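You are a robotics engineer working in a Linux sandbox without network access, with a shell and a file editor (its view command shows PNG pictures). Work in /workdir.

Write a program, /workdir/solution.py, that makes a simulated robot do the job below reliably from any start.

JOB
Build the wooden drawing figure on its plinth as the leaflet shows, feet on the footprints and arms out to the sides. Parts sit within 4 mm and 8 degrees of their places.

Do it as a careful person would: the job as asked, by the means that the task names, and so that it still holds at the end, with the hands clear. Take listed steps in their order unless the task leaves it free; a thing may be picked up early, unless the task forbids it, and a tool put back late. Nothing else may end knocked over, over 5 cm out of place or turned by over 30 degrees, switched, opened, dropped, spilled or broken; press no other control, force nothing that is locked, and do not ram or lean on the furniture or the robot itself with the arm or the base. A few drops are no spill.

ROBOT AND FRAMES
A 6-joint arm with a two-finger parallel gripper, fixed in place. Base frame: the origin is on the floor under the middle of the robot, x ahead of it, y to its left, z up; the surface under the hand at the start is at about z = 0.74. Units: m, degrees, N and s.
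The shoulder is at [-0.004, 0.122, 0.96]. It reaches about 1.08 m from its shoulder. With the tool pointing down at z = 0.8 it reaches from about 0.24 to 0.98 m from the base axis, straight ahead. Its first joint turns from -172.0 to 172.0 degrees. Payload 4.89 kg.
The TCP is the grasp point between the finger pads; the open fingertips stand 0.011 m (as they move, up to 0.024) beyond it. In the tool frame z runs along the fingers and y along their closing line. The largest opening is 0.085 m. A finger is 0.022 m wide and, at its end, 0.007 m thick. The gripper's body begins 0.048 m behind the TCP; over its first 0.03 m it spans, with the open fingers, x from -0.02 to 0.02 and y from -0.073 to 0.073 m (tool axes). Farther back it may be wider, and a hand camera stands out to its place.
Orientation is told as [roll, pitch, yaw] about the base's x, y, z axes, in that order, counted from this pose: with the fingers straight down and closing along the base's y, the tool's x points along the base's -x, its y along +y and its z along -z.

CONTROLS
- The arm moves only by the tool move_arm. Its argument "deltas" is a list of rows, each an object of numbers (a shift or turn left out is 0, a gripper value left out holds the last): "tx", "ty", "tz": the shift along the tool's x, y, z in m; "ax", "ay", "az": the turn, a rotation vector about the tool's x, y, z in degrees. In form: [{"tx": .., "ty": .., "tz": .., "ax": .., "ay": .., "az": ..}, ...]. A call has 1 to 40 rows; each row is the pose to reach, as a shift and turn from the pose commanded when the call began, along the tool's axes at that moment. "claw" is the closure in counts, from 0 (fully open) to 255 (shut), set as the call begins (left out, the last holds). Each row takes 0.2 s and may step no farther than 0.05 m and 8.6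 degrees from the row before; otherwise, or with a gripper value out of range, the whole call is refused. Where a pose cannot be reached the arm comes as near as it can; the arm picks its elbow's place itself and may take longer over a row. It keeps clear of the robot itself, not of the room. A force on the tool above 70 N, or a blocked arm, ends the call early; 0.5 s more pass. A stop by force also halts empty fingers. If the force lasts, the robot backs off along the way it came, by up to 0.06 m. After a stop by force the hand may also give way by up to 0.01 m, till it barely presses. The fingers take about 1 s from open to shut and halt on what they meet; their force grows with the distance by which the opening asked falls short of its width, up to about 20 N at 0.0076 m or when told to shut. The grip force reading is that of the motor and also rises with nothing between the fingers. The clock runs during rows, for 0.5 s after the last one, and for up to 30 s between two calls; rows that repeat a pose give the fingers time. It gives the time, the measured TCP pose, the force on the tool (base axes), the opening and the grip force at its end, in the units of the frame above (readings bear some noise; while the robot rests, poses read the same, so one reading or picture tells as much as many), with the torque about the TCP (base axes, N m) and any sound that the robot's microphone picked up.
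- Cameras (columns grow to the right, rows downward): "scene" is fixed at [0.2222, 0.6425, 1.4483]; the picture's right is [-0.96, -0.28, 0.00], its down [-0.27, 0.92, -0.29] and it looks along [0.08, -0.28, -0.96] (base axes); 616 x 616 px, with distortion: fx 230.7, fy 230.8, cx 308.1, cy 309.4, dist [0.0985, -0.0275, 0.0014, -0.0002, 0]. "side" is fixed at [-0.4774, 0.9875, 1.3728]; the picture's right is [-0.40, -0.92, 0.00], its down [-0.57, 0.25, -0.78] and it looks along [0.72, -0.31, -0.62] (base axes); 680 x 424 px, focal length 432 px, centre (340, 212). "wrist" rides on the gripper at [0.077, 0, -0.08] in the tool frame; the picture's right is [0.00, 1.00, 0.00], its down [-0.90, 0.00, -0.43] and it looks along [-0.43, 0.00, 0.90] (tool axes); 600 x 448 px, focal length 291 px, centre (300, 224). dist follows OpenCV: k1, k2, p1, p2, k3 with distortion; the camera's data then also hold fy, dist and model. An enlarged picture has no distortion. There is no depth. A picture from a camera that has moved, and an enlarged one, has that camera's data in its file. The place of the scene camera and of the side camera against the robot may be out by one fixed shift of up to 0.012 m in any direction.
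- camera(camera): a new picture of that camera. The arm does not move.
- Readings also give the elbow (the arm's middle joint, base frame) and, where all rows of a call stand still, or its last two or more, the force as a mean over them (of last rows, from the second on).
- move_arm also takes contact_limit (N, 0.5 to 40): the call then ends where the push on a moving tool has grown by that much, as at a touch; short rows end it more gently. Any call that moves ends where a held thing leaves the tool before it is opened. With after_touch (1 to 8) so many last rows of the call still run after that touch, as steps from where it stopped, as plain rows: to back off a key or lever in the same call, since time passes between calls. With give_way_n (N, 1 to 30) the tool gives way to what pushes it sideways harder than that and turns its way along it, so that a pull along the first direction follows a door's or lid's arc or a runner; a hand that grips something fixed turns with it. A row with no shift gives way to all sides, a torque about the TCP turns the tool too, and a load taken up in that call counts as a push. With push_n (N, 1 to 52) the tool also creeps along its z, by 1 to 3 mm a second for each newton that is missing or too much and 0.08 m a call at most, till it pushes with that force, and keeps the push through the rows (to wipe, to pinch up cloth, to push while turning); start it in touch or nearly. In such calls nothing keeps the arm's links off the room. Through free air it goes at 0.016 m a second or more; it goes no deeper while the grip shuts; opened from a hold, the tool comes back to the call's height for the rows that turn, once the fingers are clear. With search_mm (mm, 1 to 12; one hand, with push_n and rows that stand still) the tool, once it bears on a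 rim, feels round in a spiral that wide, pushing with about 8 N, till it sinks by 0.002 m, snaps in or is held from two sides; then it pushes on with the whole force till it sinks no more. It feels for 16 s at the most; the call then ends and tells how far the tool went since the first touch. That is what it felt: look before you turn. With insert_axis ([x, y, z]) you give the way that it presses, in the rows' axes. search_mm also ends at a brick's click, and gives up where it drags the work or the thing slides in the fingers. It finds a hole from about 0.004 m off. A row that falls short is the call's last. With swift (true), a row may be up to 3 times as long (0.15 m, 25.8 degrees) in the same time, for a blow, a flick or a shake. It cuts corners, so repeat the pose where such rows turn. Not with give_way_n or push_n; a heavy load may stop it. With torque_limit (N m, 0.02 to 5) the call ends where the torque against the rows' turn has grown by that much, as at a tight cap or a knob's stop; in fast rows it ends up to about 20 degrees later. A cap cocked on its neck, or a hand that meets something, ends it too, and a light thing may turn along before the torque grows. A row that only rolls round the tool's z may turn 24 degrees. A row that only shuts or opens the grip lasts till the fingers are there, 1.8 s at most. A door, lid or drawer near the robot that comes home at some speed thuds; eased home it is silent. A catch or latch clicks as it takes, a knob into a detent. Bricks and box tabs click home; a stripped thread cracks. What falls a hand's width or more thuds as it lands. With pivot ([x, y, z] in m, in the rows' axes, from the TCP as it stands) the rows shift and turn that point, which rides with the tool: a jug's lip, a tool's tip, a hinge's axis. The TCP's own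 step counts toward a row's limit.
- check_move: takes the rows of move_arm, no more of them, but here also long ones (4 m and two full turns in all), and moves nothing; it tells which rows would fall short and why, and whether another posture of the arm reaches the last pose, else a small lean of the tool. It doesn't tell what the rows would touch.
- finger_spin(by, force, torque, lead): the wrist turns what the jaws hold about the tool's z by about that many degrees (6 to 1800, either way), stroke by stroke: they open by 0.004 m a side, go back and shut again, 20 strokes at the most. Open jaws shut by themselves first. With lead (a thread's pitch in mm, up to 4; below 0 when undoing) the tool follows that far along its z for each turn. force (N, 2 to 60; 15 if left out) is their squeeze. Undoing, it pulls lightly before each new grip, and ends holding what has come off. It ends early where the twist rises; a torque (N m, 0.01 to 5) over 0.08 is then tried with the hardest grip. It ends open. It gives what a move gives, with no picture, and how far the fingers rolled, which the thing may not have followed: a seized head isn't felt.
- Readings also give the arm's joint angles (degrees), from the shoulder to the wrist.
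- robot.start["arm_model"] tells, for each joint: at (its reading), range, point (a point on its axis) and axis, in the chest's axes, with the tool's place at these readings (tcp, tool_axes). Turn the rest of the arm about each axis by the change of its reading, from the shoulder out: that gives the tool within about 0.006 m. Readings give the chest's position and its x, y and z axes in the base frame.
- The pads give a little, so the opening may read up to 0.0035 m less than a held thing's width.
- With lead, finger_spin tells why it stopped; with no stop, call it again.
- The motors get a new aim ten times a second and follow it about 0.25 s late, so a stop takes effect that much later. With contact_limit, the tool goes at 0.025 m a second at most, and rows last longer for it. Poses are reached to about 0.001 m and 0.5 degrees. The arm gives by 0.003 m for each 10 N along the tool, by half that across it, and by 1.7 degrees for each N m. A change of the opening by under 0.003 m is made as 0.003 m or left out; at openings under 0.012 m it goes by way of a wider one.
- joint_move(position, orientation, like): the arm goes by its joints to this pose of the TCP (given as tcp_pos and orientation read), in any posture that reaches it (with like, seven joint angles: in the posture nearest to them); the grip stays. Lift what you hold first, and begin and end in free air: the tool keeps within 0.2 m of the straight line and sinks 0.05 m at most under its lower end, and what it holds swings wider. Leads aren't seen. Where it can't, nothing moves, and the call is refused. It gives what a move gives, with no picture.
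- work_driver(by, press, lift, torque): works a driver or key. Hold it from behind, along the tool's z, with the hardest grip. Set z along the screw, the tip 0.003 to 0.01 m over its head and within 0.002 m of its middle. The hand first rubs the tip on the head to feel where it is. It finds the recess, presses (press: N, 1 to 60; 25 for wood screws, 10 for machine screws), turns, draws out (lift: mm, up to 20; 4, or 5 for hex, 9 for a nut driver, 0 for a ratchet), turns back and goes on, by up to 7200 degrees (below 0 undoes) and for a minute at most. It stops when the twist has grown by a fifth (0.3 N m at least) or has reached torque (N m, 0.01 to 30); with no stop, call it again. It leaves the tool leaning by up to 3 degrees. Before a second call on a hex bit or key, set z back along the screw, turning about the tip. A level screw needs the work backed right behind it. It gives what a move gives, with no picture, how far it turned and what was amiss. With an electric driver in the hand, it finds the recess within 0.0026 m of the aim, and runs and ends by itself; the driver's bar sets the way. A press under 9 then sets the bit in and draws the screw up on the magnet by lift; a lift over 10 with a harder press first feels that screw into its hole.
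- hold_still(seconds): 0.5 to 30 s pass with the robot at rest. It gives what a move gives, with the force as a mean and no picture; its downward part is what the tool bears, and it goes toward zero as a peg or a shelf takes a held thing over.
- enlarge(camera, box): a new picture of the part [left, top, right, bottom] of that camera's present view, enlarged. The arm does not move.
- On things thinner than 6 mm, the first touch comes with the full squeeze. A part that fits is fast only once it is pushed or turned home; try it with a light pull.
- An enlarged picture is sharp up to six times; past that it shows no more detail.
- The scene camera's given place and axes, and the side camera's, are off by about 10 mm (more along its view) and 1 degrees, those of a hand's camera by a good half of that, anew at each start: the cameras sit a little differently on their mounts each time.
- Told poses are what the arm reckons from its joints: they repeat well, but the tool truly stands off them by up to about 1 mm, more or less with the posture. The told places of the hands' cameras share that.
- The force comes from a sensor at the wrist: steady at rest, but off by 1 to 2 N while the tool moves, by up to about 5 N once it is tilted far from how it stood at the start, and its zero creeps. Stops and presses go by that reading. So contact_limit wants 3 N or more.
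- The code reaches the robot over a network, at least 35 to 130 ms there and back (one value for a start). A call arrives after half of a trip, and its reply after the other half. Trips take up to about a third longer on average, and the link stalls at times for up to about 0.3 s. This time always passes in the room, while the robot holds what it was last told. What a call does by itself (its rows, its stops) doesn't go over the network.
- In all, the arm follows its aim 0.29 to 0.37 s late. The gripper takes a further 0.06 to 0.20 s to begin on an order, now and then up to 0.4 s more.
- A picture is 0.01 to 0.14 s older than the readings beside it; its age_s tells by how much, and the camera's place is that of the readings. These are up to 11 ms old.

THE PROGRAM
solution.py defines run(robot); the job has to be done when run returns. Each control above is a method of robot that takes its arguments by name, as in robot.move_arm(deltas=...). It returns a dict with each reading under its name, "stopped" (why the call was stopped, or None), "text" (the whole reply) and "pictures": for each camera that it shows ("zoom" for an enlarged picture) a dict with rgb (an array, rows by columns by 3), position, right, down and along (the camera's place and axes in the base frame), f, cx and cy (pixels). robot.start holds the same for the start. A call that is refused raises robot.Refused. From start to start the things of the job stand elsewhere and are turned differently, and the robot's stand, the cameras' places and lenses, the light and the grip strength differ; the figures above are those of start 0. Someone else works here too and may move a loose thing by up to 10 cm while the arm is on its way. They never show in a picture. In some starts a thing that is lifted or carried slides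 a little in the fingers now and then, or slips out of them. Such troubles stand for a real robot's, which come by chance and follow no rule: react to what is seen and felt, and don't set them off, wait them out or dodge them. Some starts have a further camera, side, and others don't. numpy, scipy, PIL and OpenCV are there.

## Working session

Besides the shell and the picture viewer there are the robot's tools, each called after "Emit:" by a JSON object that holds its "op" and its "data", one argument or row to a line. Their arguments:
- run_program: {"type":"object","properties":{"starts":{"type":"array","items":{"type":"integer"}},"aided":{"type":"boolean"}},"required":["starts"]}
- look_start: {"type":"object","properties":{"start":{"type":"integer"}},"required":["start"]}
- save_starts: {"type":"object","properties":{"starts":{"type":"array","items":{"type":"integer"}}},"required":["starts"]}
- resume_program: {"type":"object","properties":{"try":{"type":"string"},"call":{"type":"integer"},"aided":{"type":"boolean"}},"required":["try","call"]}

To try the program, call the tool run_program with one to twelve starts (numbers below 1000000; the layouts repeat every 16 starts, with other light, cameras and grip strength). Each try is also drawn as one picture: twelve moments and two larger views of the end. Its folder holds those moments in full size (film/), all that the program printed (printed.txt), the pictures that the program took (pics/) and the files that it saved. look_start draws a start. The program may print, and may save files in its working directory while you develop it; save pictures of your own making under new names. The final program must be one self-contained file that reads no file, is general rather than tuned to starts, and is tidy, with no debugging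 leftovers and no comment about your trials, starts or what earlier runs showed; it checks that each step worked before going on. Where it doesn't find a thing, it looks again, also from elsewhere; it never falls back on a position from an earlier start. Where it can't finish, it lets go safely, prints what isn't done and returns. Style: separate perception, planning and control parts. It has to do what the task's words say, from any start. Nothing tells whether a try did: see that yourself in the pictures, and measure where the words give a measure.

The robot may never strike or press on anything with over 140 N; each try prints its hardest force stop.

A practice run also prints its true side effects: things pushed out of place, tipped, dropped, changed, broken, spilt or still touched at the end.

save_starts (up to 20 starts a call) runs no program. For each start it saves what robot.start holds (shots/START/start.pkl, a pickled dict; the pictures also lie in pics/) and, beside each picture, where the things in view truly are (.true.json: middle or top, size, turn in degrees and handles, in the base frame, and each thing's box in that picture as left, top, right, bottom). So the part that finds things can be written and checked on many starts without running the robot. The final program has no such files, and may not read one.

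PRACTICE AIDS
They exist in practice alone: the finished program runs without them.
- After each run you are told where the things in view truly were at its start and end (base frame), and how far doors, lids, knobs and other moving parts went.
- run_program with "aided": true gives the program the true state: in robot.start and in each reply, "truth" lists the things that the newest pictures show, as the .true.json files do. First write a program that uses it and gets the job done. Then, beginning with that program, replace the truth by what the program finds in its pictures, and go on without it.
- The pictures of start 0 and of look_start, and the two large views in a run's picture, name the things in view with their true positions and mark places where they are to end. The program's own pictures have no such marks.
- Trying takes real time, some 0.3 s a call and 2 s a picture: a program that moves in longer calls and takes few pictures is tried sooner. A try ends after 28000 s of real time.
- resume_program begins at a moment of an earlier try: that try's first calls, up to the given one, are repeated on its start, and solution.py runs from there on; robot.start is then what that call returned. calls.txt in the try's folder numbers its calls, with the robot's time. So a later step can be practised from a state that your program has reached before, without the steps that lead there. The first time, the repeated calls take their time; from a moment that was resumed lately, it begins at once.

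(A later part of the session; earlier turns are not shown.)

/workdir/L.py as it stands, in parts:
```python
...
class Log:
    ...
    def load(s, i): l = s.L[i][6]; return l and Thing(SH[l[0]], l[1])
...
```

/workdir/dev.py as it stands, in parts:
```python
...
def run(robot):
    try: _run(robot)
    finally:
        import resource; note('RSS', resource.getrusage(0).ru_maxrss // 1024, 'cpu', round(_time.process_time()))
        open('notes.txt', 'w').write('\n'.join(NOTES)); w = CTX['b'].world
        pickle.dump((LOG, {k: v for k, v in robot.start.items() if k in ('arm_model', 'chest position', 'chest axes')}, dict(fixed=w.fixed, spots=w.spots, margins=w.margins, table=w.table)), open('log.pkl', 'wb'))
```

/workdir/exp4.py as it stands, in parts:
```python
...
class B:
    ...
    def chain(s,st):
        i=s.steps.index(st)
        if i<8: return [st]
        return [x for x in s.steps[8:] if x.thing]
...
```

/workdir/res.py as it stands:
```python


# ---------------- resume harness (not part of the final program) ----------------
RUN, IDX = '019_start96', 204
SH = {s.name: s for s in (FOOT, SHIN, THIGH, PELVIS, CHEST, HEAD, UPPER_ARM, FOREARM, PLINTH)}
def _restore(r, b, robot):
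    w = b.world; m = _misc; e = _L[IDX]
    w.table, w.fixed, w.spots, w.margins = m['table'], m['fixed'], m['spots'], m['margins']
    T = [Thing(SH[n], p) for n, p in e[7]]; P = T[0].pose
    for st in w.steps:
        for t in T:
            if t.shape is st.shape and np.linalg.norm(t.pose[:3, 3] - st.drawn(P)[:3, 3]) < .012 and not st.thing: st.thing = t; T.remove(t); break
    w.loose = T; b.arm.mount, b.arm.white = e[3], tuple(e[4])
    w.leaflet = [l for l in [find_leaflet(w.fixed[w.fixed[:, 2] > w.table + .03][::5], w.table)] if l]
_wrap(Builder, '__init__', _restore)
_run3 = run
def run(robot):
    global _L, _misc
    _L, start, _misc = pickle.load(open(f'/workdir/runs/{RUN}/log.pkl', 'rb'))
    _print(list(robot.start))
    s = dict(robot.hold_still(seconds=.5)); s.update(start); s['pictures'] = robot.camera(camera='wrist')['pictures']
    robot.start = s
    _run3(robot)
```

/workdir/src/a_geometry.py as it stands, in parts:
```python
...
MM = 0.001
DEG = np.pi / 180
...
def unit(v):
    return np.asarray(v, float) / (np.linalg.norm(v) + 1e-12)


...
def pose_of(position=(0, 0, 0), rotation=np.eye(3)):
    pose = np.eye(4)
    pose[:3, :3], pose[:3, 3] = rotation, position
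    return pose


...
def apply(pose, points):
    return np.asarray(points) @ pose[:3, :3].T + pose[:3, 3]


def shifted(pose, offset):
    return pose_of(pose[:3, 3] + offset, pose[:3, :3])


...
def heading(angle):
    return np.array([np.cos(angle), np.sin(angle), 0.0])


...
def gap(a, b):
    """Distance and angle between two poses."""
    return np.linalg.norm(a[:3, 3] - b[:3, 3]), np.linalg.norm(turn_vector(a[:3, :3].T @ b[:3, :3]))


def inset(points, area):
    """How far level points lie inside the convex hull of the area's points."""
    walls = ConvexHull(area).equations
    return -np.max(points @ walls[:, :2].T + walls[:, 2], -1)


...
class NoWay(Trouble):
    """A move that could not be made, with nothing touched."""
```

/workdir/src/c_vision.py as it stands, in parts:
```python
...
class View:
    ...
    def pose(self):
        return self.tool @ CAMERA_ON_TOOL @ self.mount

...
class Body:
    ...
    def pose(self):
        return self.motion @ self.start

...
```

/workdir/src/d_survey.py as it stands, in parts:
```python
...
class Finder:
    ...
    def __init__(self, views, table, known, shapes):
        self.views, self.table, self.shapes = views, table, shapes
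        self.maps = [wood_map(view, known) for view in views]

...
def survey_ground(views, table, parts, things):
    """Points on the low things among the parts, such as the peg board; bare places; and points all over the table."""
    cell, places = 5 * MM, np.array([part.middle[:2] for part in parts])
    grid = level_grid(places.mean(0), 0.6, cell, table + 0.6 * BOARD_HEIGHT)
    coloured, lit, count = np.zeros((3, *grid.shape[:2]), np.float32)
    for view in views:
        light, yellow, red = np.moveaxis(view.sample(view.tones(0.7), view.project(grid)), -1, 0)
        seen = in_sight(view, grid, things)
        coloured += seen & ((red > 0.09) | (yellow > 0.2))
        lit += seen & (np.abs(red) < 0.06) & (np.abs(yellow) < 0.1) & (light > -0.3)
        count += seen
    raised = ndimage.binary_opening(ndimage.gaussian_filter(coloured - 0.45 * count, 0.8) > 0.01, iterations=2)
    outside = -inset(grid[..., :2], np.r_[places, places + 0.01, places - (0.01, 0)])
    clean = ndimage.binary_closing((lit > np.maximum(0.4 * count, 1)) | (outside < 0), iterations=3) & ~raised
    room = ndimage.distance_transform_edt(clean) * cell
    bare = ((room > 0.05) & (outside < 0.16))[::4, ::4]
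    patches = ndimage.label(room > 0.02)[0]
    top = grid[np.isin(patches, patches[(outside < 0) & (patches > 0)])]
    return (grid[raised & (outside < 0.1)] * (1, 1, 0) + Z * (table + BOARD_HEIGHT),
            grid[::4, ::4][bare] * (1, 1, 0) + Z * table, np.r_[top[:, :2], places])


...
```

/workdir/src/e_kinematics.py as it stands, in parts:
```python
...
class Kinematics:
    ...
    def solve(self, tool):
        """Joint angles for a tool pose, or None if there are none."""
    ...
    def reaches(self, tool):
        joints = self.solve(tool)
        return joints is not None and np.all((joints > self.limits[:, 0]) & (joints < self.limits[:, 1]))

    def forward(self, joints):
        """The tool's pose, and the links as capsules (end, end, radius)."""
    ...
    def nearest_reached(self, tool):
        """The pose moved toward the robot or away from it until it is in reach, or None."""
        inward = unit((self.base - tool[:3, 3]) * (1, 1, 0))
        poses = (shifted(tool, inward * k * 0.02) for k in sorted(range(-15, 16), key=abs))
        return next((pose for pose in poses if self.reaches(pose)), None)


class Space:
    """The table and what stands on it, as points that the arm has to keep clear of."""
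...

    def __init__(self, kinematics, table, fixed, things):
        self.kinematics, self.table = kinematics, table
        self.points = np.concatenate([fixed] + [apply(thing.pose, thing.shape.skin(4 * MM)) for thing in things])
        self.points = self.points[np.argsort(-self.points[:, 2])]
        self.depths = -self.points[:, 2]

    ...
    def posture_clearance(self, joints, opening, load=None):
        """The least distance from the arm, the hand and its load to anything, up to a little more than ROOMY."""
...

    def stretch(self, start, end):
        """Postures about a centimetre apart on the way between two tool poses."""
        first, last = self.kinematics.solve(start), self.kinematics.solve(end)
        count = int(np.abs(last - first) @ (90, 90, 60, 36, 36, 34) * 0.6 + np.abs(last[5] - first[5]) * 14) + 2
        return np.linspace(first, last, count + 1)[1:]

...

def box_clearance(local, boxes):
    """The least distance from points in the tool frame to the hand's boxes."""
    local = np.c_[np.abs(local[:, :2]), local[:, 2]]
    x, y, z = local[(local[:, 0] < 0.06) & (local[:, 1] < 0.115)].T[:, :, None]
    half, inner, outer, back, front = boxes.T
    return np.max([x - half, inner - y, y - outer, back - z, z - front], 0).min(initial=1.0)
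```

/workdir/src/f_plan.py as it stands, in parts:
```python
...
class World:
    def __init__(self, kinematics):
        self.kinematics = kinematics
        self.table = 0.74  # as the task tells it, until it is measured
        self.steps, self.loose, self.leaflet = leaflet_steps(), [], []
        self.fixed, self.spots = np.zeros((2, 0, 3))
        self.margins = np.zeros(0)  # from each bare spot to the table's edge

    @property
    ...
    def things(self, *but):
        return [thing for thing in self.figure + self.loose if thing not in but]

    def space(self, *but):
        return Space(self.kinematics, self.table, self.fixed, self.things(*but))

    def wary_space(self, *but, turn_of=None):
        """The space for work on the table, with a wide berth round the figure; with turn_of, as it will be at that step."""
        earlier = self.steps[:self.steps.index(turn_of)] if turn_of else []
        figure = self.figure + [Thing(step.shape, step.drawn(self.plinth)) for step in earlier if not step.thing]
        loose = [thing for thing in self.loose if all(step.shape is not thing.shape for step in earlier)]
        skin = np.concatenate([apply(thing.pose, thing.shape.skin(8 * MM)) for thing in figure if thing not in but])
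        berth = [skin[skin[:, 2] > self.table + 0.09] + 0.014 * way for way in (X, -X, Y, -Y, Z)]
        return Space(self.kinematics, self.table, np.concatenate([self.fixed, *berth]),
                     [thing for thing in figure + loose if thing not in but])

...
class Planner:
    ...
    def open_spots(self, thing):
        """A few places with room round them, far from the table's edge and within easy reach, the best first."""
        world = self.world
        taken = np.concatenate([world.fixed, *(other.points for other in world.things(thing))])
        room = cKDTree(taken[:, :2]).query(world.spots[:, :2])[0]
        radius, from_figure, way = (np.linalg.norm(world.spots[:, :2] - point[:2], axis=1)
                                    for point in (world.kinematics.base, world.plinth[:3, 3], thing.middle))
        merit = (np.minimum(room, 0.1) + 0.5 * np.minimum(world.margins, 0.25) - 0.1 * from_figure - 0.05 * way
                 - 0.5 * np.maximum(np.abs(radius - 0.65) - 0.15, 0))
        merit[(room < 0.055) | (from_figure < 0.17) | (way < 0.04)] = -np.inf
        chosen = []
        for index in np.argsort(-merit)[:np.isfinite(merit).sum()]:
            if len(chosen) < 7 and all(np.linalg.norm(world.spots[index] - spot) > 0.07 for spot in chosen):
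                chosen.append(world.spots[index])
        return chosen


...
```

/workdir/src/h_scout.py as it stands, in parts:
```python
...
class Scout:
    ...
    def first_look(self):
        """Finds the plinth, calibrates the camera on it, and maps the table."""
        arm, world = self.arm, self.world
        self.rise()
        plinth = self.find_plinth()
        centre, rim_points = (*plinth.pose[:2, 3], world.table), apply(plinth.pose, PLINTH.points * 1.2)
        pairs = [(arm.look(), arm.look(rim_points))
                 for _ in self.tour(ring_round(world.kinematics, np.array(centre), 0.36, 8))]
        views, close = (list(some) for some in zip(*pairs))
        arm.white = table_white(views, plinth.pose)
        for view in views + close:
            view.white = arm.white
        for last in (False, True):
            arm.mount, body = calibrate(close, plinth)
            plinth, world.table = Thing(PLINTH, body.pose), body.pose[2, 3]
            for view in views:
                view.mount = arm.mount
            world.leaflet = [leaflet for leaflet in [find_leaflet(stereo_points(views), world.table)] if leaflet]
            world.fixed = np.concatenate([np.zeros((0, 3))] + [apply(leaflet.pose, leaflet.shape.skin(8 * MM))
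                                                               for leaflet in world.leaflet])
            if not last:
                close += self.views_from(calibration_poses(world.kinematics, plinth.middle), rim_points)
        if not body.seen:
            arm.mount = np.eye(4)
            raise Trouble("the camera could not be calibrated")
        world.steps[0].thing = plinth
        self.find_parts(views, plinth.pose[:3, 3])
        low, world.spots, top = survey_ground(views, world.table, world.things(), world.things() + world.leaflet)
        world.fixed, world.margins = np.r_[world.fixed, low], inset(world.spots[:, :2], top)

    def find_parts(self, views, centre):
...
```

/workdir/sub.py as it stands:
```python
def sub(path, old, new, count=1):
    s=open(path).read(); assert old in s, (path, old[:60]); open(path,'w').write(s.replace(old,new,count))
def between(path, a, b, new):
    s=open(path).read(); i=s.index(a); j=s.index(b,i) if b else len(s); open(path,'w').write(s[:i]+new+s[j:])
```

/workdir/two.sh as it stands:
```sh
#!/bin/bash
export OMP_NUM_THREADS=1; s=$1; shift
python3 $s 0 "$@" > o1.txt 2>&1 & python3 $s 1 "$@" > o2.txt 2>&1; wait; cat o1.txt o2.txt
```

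```bash
cd /workdir && python3 - <<'EOF'
from sub import *
K='src/e_kinematics.py'
sub(K,'''    def __init__(self, kinematics, table, fixed, things):
        self.kinematics, self.table = kinematics, table
''','''    def __init__(self, kinematics, table, top, fixed, things):
        self.kinematics, self.table, self.top = kinematics, table, top
''')
between(K,'    def stretch(self, start, end):','def box_clearance(','''    def way_through(self, stops, at_ends):
        """Postures about a centimetre apart through the tool poses, and the clearance that each should have."""
        postures, wanted = [], []
        for index, (start, end) in enumerate(zip(stops, stops[1:])):
            first, last = self.kinematics.solve(start), self.kinematics.solve(end)
            count = int(np.abs(last - first) @ (54, 54, 36, 22, 22, 34)) + 2
            sideways = np.linalg.norm((end - start)[:2, 3]) + 0.1 * gap(start, end)[1]
            room = np.clip(0.15 * sideways, 2 * self.TIGHT, self.ROOMY)
            postures += list(np.linspace(first, last, count + 1)[1:])
            wanted += [min(room, at_ends) if index in (0, len(stops) - 2) and sideways < 0.12 else room] * count
        return postures, wanted

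    def drop_risk(self, postures, load):
        """A measure of how long the load is carried where a fall could take it off the table."""
        places = np.array([apply(self.kinematics.forward(joints)[0], load.middle) for joints in postures[::-12]])
        scatter = 0.35 * np.maximum(places[:, 2] - self.table, 0) + 0.01
        return len(postures) * np.mean(np.exp(-np.maximum(inset(places[:, :2], self.top), 0) / scatter) + 0.04)

    def route(self, start, goal, opening, load=None):
        """Tool poses along the lowest way that keeps clear of everything; with a load, along the safest for it."""
        if self.kinematics.solve(start) is None or not self.kinematics.reaches(goal):
            raise NoWay("a pose is out of reach")
        at_ends = min(self.posture_clearance(self.kinematics.solve(pose), opening, load) for pose in (start, goal)) - MM
        far = load and np.dot(gap(start, goal), (1, 0.1)) > 0.15
        detours = itertools.chain(self.detours(start, goal), self.low_detours(start, goal) if far else ())
        ways = (self.way_through([start, *vias, goal], at_ends) for vias in detours
                if all(via is not None for via in vias))
        best, best_score = None, -np.inf
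        for postures, wanted in sorted(ways, key=lambda way: self.drop_risk(way[0], load)) if far else ways:
            score = 1.0
            for index in sorted(range(len(postures)), key=lambda index: index * 0.618 % 1):
                least = self.posture_clearance(postures[index], opening, load)
                if least < wanted[index]:
                    score = min(score, least / max(wanted[index], MM) if least > min(self.TIGHT, at_ends) else -np.inf)
                if score <= best_score:
                    break
            else:
                best, best_score = postures, score
            if best_score >= 1:
                break
        if best is None:
            raise NoWay("there is no clear way")
        return [self.kinematics.forward(joints)[0] for joints in best[:-1]] + [goal]

    def detours(self, start, goal):
        """Stops between two tool poses: none, then ever higher ones, then such that swerve on the way up or down."""
        def raised(pose, height, aside=0):
            rise = max(min(start[2, 3], goal[2, 3]) + height - pose[2, 3], 0)
            return self.kinematics.nearest_reached(shifted(pose, Z * rise + aside))

        yield []
        for height in (0.03, 0.06, 0.1, 0.15, 0.2, 0.26, 0.32, 0.4):
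            first, last = raised(start, height), raised(goal, height)
            if first is None or last is None:
                continue
            yield [first, last]
            middle = self.kinematics.forward((self.kinematics.solve(first) + self.kinematics.solve(last)) / 2)[0]
            for pull in (0.12, 0.24):
                drawn_in = shifted(middle, unit((self.kinematics.base - middle[:3, 3]) * (1, 1, 0)) * pull)
                if self.kinematics.reaches(drawn_in):
                    yield [first, drawn_in, last]
        for aside in (0.08 * heading(angle * DEG) for angle in range(0, 360, 45)):
            yield [raised(start, 0.1, aside), raised(start, 0.38, aside), raised(goal, 0.38)]
            yield [raised(start, 0.38), raised(goal, 0.38, aside), raised(goal, 0.1, aside)]

    def low_detours(self, start, goal):
        """Stops with which the hand turns and goes much of its way low over the table, and is high only briefly."""
        low, high = sorted((start, goal), key=lambda pose: pose[2, 3])
        along = (high - low)[:3, 3] * (1, 1, 0)
        for lift, share, aside, over in itertools.product((0.04, 0.09), (0, 0.4), (0, 0.07, -0.07), (0, 0.04)):
            place = low[:3, 3] + share * along + aside * unit(np.cross(Z, along)) + Z * lift
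            top = max(high[2, 3] + over, place[2])
            stops = [shifted(low, Z * lift), pose_of(place, high[:3, :3]), pose_of((*place[:2], top), high[:3, :3]),
                     shifted(high, Z * (top - high[2, 3]))]
            yield [self.kinematics.nearest_reached(stop) for stop in stops[::1 if low is start else -1]]


''')
P='src/f_plan.py'
sub(P,"        self.margins = np.zeros(0)  # from each bare spot to the table's edge\n","        self.top = None  # the corners of the table's top, as far as it has been seen\n")
sub(P,"Space(self.kinematics, self.table, self.fixed, self.things(*but))","Space(self.kinematics, self.table, self.top, self.fixed, self.things(*but))")
sub(P,"Space(self.kinematics, self.table, np.concatenate(","Space(self.kinematics, self.table, self.top, np.concatenate(")
sub(P,"0.5 * np.minimum(world.margins, 0.25) - 0.1 * from_figure - 0.05 * way\n                 - 0.5","0.5 * np.minimum(inset(world.spots[:, :2], world.top), 0.25)\n                 - 0.1 * from_figure - 0.05 * way - 0.5")
sub('src/h_scout.py','''        low, world.spots, top = survey_ground(views, world.table, world.things(), world.things() + world.leaflet)
        world.fixed, world.margins = np.r_[world.fixed, low], inset(world.spots[:, :2], top)
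''','''        low, world.spots, world.top = survey_ground(views, world.table, world.things(), world.things() + world.leaflet)
        world.fixed = np.r_[world.fixed, low]
''')
D='src/d_survey.py'
sub(D,"bare places; and points all over the table.","bare places; and the top's corners.")
sub(D,'''    top = grid[np.isin(patches, patches[(outside < 0) & (patches > 0)])]
''','''    top = np.r_[grid[np.isin(patches, patches[(outside < 0) & (patches > 0)])][:, :2], places]
''')
sub(D,"Z * table, np.r_[top[:, :2], places])","Z * table, top[ConvexHull(top).vertices])")
sub('dev.py','margins=w.margins','top=w.top')
sub('res.py',"w.table, w.fixed, w.spots, w.margins = m['table'], m['fixed'], m['spots'], m['margins']","w.table, w.fixed, w.spots, w.top = m['table'], m['fixed'], m['spots'], m['top']")
EOF
grep -n "margins" *.py src/*.py | grep -v solution; time ./two.sh e5.py 0.04
```

```text
L.py:38:    w=World(g.kin); w.table=g.misc['table']; w.fixed=g.misc['fixed']; w.spots=g.misc['spots']; w.margins=g.misc.get('margins')
016_start33 149 upper arm aim mean 0.048 sum 0.136 hmax 0.36 n 141 1.2s [-0.2  -0.18] [-0.04  0.05  0.31]
016_start33 167 forearm aim mean 0.040 sum 0.155 hmax 0.43 n 194 0.7s [ 0.21 -0.01] [-0.05  0.05  0.36]
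021_start124 195 forearm views_round mean 0.042 sum 0.109 hmax 0.39 n 130 0.7s [0.28 0.05] [-0.05  0.05  0.35]
021_start124 280 forearm views_round mean 0.055 sum 0.241 hmax 0.44 n 219 0.9s [ 0.07 -0.15] [-0.05  0.05  0.35]
97 [  0.012    0.0413   0.2162 157.8969   0.5826] [  0.055    0.2408   0.451  363.       2.4169]
016_start34 170 upper arm set_down mean 0.045 sum 0.205 hmax 0.36 n 227 0.5s [0.14 0.14] [-0.25 -0.08  0.06]
017_start103 216 upper arm aim mean 0.051 sum 0.208 hmax 0.39 n 203 1.1s [ 0.39 -0.07] [-0.04  0.05  0.31]
017_start103 225 upper arm aim mean 0.045 sum 0.134 hmax 0.37 n 147 0.7s [0.06 0.12] [ 0.04 -0.04  0.32]
021_start112 188 upper arm views_round mean 0.069 sum 0.363 hmax 0.42 n 264 1.6s [0.34 0.18] [-0.04  0.05  0.31]
021_start122 151 upper arm views_round mean 0.054 sum 0.323 hmax 0.44 n 300 1.2s [ 0.09 -0.24] [-0.04  0.05  0.31]
140 [  0.0085   0.029    0.1671 130.05     0.4317] [  0.0687   0.3629   0.4437 367.       1.9586]
real	1m1.973s
user	1m58.589s
sys	0m0.473s
```

```bash
cd /workdir && ls && wc -l src/*.py && cat build.sh
```

```text
L.py
build.sh
cal0.py
d1.py
d2.py
d3.py
d4.py
d5.py
d6.py
d7.py
d8.py
d9.py
dev.py
drop.py
e1.py
e2.py
e3.py
e4.py
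e5.py
exp1.py
exp2.py
exp3.py
exp4.py
exp4r.py
exp5.py
exp6.py
exp7.py
exp8.py
exp9.py
exp_common.py
fit0.py
lib0.py
mount004.npy
o1.txt
o2.txt
old
pics
q.py
rect0.py
res.py
runs
sf.py
shape0.py
shape1.py
shots
show.py
solution.py
src
start0
sub.py
t1.py
t2.py
t3.py
two.sh
v
    97 src/a_geometry.py
   268 src/b_shapes.py
   320 src/c_vision.py
   338 src/d_survey.py
   208 src/e_kinematics.py
   234 src/f_grasps.py
   238 src/f_plan.py
   120 src/g_arm.py
   203 src/h_scout.py
   213 src/i_builder.py
  2239 total
#!/bin/bash
cd /workdir; cat src/*.py "$@" > solution.py; python3 -c "import solution"
```

```bash
cd /workdir && cat src/a_geometry.py src/b_shapes.py
```

```text
"""Builds the wooden drawing figure on its plinth, in the order of the leaflet."""
import copy
import functools
import itertools
from collections import Counter
from dataclasses import dataclass, field, replace

import cv2
import numpy as np
from scipy import ndimage
from scipy.optimize import linear_sum_assignment
from scipy.spatial import ConvexHull, cKDTree
from scipy.spatial.transform import Rotation

# ======================================================================================
# Geometry. Lengths are metres, poses are 4 x 4 matrices.
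# ======================================================================================

MM = 0.001
DEG = np.pi / 180
X, Y, Z = np.eye(3)
TOOL_DOWN = np.diag([-1.0, 1.0, -1.0])


def unit(v):
    return np.asarray(v, float) / (np.linalg.norm(v) + 1e-12)


def turn(rotvec):
    return cv2.Rodrigues(np.asarray(rotvec, float))[0]


def turn_vector(rotation):
    return Rotation.from_matrix(rotation).as_rotvec()


def pose_of(position=(0, 0, 0), rotation=np.eye(3)):
    pose = np.eye(4)
    pose[:3, :3], pose[:3, 3] = rotation, position
    return pose


def inverse(pose):
    return pose_of(-pose[:3, :3].T @ pose[:3, 3], pose[:3, :3].T)


def apply(pose, points):
    return np.asarray(points) @ pose[:3, :3].T + pose[:3, 3]


def shifted(pose, offset):
    return pose_of(pose[:3, 3] + offset, pose[:3, :3])


def yaw_of(pose):
    return np.arctan2(pose[1, 0], pose[0, 0])


def wrap(angle):
    return (angle + np.pi) % (2 * np.pi) - np.pi


def heading(angle):
    return np.array([np.cos(angle), np.sin(angle), 0.0])


def angle_between(a, b):
    return np.arccos(np.clip(unit(a) @ unit(b), -1, 1))


def swing(a, b):
    """The smallest rotation that takes direction a to direction b."""
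    axis = np.cross(a, b)
    if np.linalg.norm(axis) < 1e-9:
        axis = np.cross(a, X if abs(a[0]) < 0.9 else Y)
    return turn(unit(axis) * angle_between(a, b))


def gap(a, b):
    """Distance and angle between two poses."""
    return np.linalg.norm(a[:3, 3] - b[:3, 3]), np.linalg.norm(turn_vector(a[:3, :3].T @ b[:3, :3]))


def inset(points, area):
    """How far level points lie inside the convex hull of the area's points."""
    walls = ConvexHull(area).equations
    return -np.max(points @ walls[:, :2].T + walls[:, 2], -1)


class Trouble(Exception):
    """A step that did not work."""


class NoWay(Trouble):
    """A move that could not be made, with nothing touched."""


# ======================================================================================
# The kit. Each shape is a union of convex pieces, given in mm. Its origin is the middle
# of its underside at the socket, z is up, and +y points to the figure's back.
# ======================================================================================

PEG_LENGTH = 10.2 * MM
PEG_RADIUS = 3.0 * MM


def loft(sections, x=0.0, y=0.0, sides=40):
    """Points of stacked ellipses (z, half width[, half depth])."""
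    a = np.arange(sides) * 2 * np.pi / sides
    return np.concatenate([np.c_[x + s[1] * np.cos(a), y + s[-1] * np.sin(a), np.full(sides, s[0])]
                           for s in sections])


def ball(centre, radius, bottom, top, x=0.0):
    a = np.linspace(*np.arcsin(np.clip((np.array([bottom, top]) - centre) / radius, -1, 1)), 8)
    return loft(list(zip(centre + radius * np.sin(a), radius * np.cos(a))), x)


def peg(z, x=0.0, y=0.0):
    return loft([(z, 2.95), (z + 8.9, 2.95), (z + 10.1, 1.8)], x, y, 20)


def slab(width, length, corner, heights, x=0.0, y=0.0):
    a = np.linspace(0, np.pi / 2, 6)
    return np.array([(x + sx * (width / 2 - corner + corner * np.cos(t)),
                      y + sy * (length / 2 - corner + corner * np.sin(t)), z)
                     for sx in (-1, 1) for sy in (-1, 1) for t in a for z in heights])


class Piece:
    """A convex solid, with the look that it has against its surroundings."""

    def __init__(self, points, look="wood"):
        hull = ConvexHull(np.asarray(points, float) * MM)
        self.points = hull.points[hull.vertices]
        self.faces = hull.points[hull.simplices]
        self.planes = np.unique(hull.equations.round(5), axis=0)
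        self.look = look

    def depth(self, points):
        """How far points lie inside; negative outside."""
        return -(points @ self.planes[:, :3].T + self.planes[:, 3]).max(1)

    def hides(self, eye, points, margin):
        """Whether the piece, grown by the margin, stands between the eye and each point."""
        near = self.planes[:, :3] @ eye + self.planes[:, 3] - margin
        far = points @ self.planes[:, :3].T + self.planes[:, 3] - margin
        share = near / (near - far + 1e-12)
        enter = np.where(near > 0, np.where(far < 0, share, 2.0), 0.0).max(1)
        leave = np.where((near <= 0) & (far > 0), share, 1.0).min(1)
        return enter < leave


class Shape:
    def __init__(self, name, pieces, symmetry=1, pegs=()):
        self.name = name
        self.pieces = [piece if isinstance(piece, Piece) else Piece(piece) for piece in pieces]
        self.points = np.concatenate([piece.points for piece in self.pieces])
        self.symmetry = symmetry  # equal looks per turn about z; 0 for a round part
        self.pegs = np.array(pegs, float).reshape(-1, 3) * MM

    @functools.lru_cache(maxsize=None)
    def skin(self, spacing):
        """Points all over the surface."""
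        faces = np.concatenate([piece.faces for piece in self.pieces])
        count = int(np.linalg.norm(faces - np.roll(faces, 1, 1), axis=2).max() / spacing) + 2
        shares = np.array([(i, j, count - i - j) for i in range(count + 1) for j in range(count + 1 - i)]) / count
        points = (shares @ faces).reshape(-1, 3)
        cells = np.round(points / spacing).astype(np.int64) @ (1, 1 << 12, 1 << 24)
        return points[np.unique(cells, return_index=True)[1]]

    def middle(self):
        """The centre of mass."""
        samples = np.random.default_rng(0).uniform(self.points.min(0), self.points.max(0), (20000, 3))
        inside = samples[np.any([piece.depth(samples) > 0 for piece in self.pieces], 0)]
        return inside.mean(0) * ((1, 1, 1) if self.symmetry == 1 else Z)

    @property
    def squat(self):
        return self.middle[2] < 20 * MM

    def rests(self):
        """The poses in which the shape can rest on a level floor at the origin, the upright one first."""
        faces = ConvexHull(self.points).equations
        downs, heights = faces[:, :3], -faces[:, 3] - faces[:, :3] @ self.middle
        chosen = [-Z]
        for index in np.argsort(heights):
            down = downs[index]
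            lowest = heights[index] <= np.max((self.points - self.middle) @ down_cone(down, 14 * DEG).T, 0).min() + 2e-5
            known = any(angle_between(pose[:3, :3] @ down, other) < 25 * DEG
                        for pose in alike(self, np.eye(4)) for other in chosen)
            if lowest and not known:
                chosen.append(down)
        return [stood(self, swing(down, -Z), (0, 0, 0)) for down in chosen]


def down_cone(down, angle):
    return np.array([swing(Z, down) @ unit(Z + angle * heading(k * 45 * DEG)) for k in range(8)])


def stood(shape, rotation, spot):
    """The pose with this rotation that has the shape's middle over the spot and its lowest point level with it."""
    return pose_of(spot - np.r_[rotation[:2] @ shape.middle, np.min(shape.points @ rotation[2])], rotation)


def alike(shape, pose):
    """The poses in which a shape looks the same."""
    count = shape.symmetry or 24
    return [pose @ pose_of(rotation=turn(Z * 2 * np.pi * k / count)) for k in range(count)]


FOOT = Shape("foot", [
    [(side * (w - bevel), y + end * bevel, z)
     for w, y, end in ((6.3, 11.0, -1), (8.5, 5.5, 0), (10.45, -20.3, 0), (6.5, -31.1, 1))
     for side in (-1, 1) for z, bevel in ((0, 0.35), (0.35, 0), (13.25, 0), (13.6, 0.35))],
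    ball(18.0, 7.45, 13.4, 23.2), peg(23.2)], pegs=[(0, 0, 23.2)])
SHIN = Shape("shin", [
    loft([(0, 6.55), (36.1, 9.15), (50.1, 7.85)]), ball(54.3, 8.4, 50, 60.2), peg(60.2)],
    symmetry=0, pegs=[(0, 0, 60.0)])
THIGH = Shape("thigh", [
    loft([(0, 8.15), (20.7, 10.35), (42.2, 12.0), (56.0, 10.15)]), ball(60.6, 10.4, 55.9, 68.0), peg(68.0)],
    symmetry=0, pegs=[(0, 0, 67.9)])
PELVIS = Shape("pelvis", [
    loft([(0, 26.15, 15.6), (12.5, 27.0, 16.3), (23.5, 24.1, 14.55), (30.9, 16.95, 10.15)]),
    ball(35.7, 11.4, 30.8, 43.8), peg(43.8)], symmetry=2, pegs=[(0, 0, 43.8)])
CHEST = Shape("chest", [
    loft([(0, 14.9, 10.1), (13.6, 18.55, 12.75), (31.0, 23.5, 16.0), (46.4, 24.45, 16.6), (55.9, 19.9, 13.4)]),
    ball(62.5, 7.35, 55.8, 67.6), peg(67.6), slab(87.4, 15.7, 4.8, (30.8, 37.3)), peg(37.3, -36), peg(37.3, 36)],
    symmetry=2, pegs=[(0, 0, 67.5), (-36, 0, 37.2), (36, 0, 37.2)])
HEAD = Shape("head", [
    loft([(0, 5.6), (4.2, 9.3), (12, 12.65), (21.8, 14.65), (31.6, 13.3), (38.8, 9.0), (40, 3.0)])], symmetry=0)
UPPER_ARM = Shape("upper arm", [
    loft([(0, 6.6), (2, 8.2), (4.5, 9.2), (7.5, 9.88), (10, 9.8), (12.5, 9.2), (15, 7.65), (17, 5.15), (18.35, 1.4)]),
    loft([(6, 5.9), (18.6, 8.15), (32.6, 7.85), (45, 6.3)])[:, ::-1] + (0, 0, 8.85),
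    loft([(0, 5.8), (2, 6.95), (4.8, 8.05), (7.8, 8.48), (10.8, 8.1), (13.6, 7.0), (15.55, 5.9)], 51), peg(15.6, 51)],
    pegs=[(51, 0, 15.6)])
FOREARM = Shape("forearm", [
    loft([(0, 6.75), (13.1, 7.9), (46.2, 5.3)]),
    loft([(46.1, 4.7, 2.5), (52.7, 7.75, 4.4), (60.5, 7.95, 4.45), (68.5, 5.05, 2.8), (70.3, 2.1, 1.3)])], symmetry=2)
PLINTH = Shape("plinth", [
    Piece(loft([(0, 60.0), (0.5, 61.3), (1.8, 61.8), (17.5, 61.8), (19.3, 61.1), (20, 59.3)], sides=72), "dark"),
    Piece(slab(22.2, 47.3, 7.3, (20.5, 20.7), -15, -3.4), "light"),
    Piece(slab(22.2, 47.3, 7.3, (20.5, 20.7), 15, -3.4), "light"),
    peg(20.7, -15, 8.15), peg(20.7, 15, 8.15)], pegs=[(-15, 8.15, 20), (15, 8.15, 20)])


@dataclass(eq=False)
class Thing:
    shape: Shape
    pose: np.ndarray

    @property
    def points(self):
        return apply(self.pose, self.shape.points)

    @property
    def middle(self):
        return apply(self.pose, self.shape.middle)

    @property
    def upright(self):
        return self.pose[2, 2] > np.cos(12 * DEG)

    def turn_from(self, pose):
        """The angle by which the thing is turned from a pose, not counting turns that leave it looking the same."""
        if not self.shape.symmetry:
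            return angle_between(self.pose[:3, 2], pose[:3, 2])
        return min(gap(self.pose, other)[1] for other in alike(self.shape, pose))


@dataclass(eq=False)
class Step:
    """A place in the figure: a part that goes down onto pegs (step, number of its peg)."""
    name: str
    shape: Shape
    pegs: list = field(default_factory=list)
    yaw: float = 0.0
    thing: Thing = None

    @property
    def parents(self):
        return [parent for parent, _ in self.pegs]

    def drawn(self, plinth):
        """The part's pose as the leaflet draws it."""
        if not self.pegs:
            return plinth
        seats = [apply(parent.drawn(plinth), parent.shape.pegs[number]) for parent, number in self.pegs]
        return pose_of(np.mean(seats, 0), turn(Z * (yaw_of(plinth) + self.yaw)))

    @property
    def socket(self):
        """Where the part's origin belongs, on the pegs as they stand now."""
        return np.mean([apply(parent.thing.pose, parent.shape.pegs[number]) for parent, number in self.pegs], 0)

    @property
    def play(self):
        """About how far the part may lean on its peg (radians): the arms' weight tips the parts from the chest up."""
        return {PLINTH: 0.001, FOOT: 0.003, SHIN: 0.008, THIGH: 0.01, PELVIS: 0.01, HEAD: 0.02}.get(self.shape, 0.07)

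    def yaw_error(self, plinth):
        count = self.shape.symmetry
        return count and abs(wrap((yaw_of(self.thing.pose) - yaw_of(plinth) - self.yaw) * count)) / count

    @property
    def yaw_limit(self):
        return (4 if self.shape in (CHEST, UPPER_ARM) else 8) * DEG

    def seat(self, plinth):
        """The part's pose on the pegs as they stand now."""
        up = np.mean([parent.thing.pose[:3, 2] for parent in self.parents], 0)
        yaw = yaw_of(plinth) + self.yaw
        if len(self.pegs) == 2:
            first, second = (apply(parent.thing.pose, parent.shape.pegs[number]) for parent, number in self.pegs)
            yaw = np.arctan2(*(second - first)[1::-1])
        return pose_of(self.socket, swing(Z, up) @ turn(Z * yaw))


def leaflet_steps():
    sides = ("right", "left")
    plinth = Step("plinth", PLINTH)
    feet = [Step(f"{side} foot", FOOT, [(plinth, k)]) for k, side in enumerate(sides)]
    shins = [Step(f"{side} shin", SHIN, [(foot, 0)]) for foot, side in zip(feet, sides)]
    thighs = [Step(f"{side} thigh", THIGH, [(shin, 0)]) for shin, side in zip(shins, sides)]
    pelvis = Step("pelvis", PELVIS, [(thigh, 0) for thigh in thighs])
    chest = Step("chest", CHEST, [(pelvis, 0)])
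    head = Step("head", HEAD, [(chest, 0)])
    arms = [Step(f"{side} upper arm", UPPER_ARM, [(chest, k + 1)], np.pi * (1 - k)) for k, side in enumerate(sides)]
    forearms = [Step(f"{side} forearm", FOREARM, [(arm, 0)]) for arm, side in zip(arms, sides)]
    return [plinth, *feet, *shins, *thighs, pelvis, chest, head, *arms, *forearms]


# The hand, as boxes in the tool frame: (half width, inner y, outer y, back z, front z), mirrored in y.

CAMERA_ON_TOOL = pose_of((0.077, 0, -0.08), Rotation.from_matrix(
    np.array([[0, 1, 0], [-0.9033, 0, -0.429], [-0.429, 0, 0.9033]]).T).as_matrix())
WIDEST = 0.085


def fingertips(opening):
    """How far the fingertips stand beyond the TCP."""
    return 0.023 - 0.012 * (max(opening - 0.015, 0) / 0.07) ** 2


def finger_boxes(opening):
    side, tip = opening / 2, fingertips(opening)
    return np.array([(0.011, side, side + 0.007, tip - 0.038, tip),
                     (0.0135, side + 0.005, side + 0.014, tip - 0.045, tip - 0.014),
                     (0.016, side + 0.003, side + 0.024, -0.048, tip - 0.034),
                     (0.02, side + 0.003, min(side + 0.045, 0.068), -0.048, tip - 0.048),
                     (0.02, -0.001, min(side + 0.055, 0.073), -0.08, -0.048)])


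@functools.lru_cache(maxsize=None)
def hand_shape(opening):
    return Shape("hand", [[(x, side * y, z) for x in (-half, half) for y in (inner, outer) for z in (back, front)]
                          for half, inner, outer, back, front in finger_boxes(opening) / MM for side in (-1, 1)])


def hand_bottom(tool, opening):
    return np.min(hand_shape(round(opening, 3)).points @ tool[2, :3]) + tool[2, 3]
```

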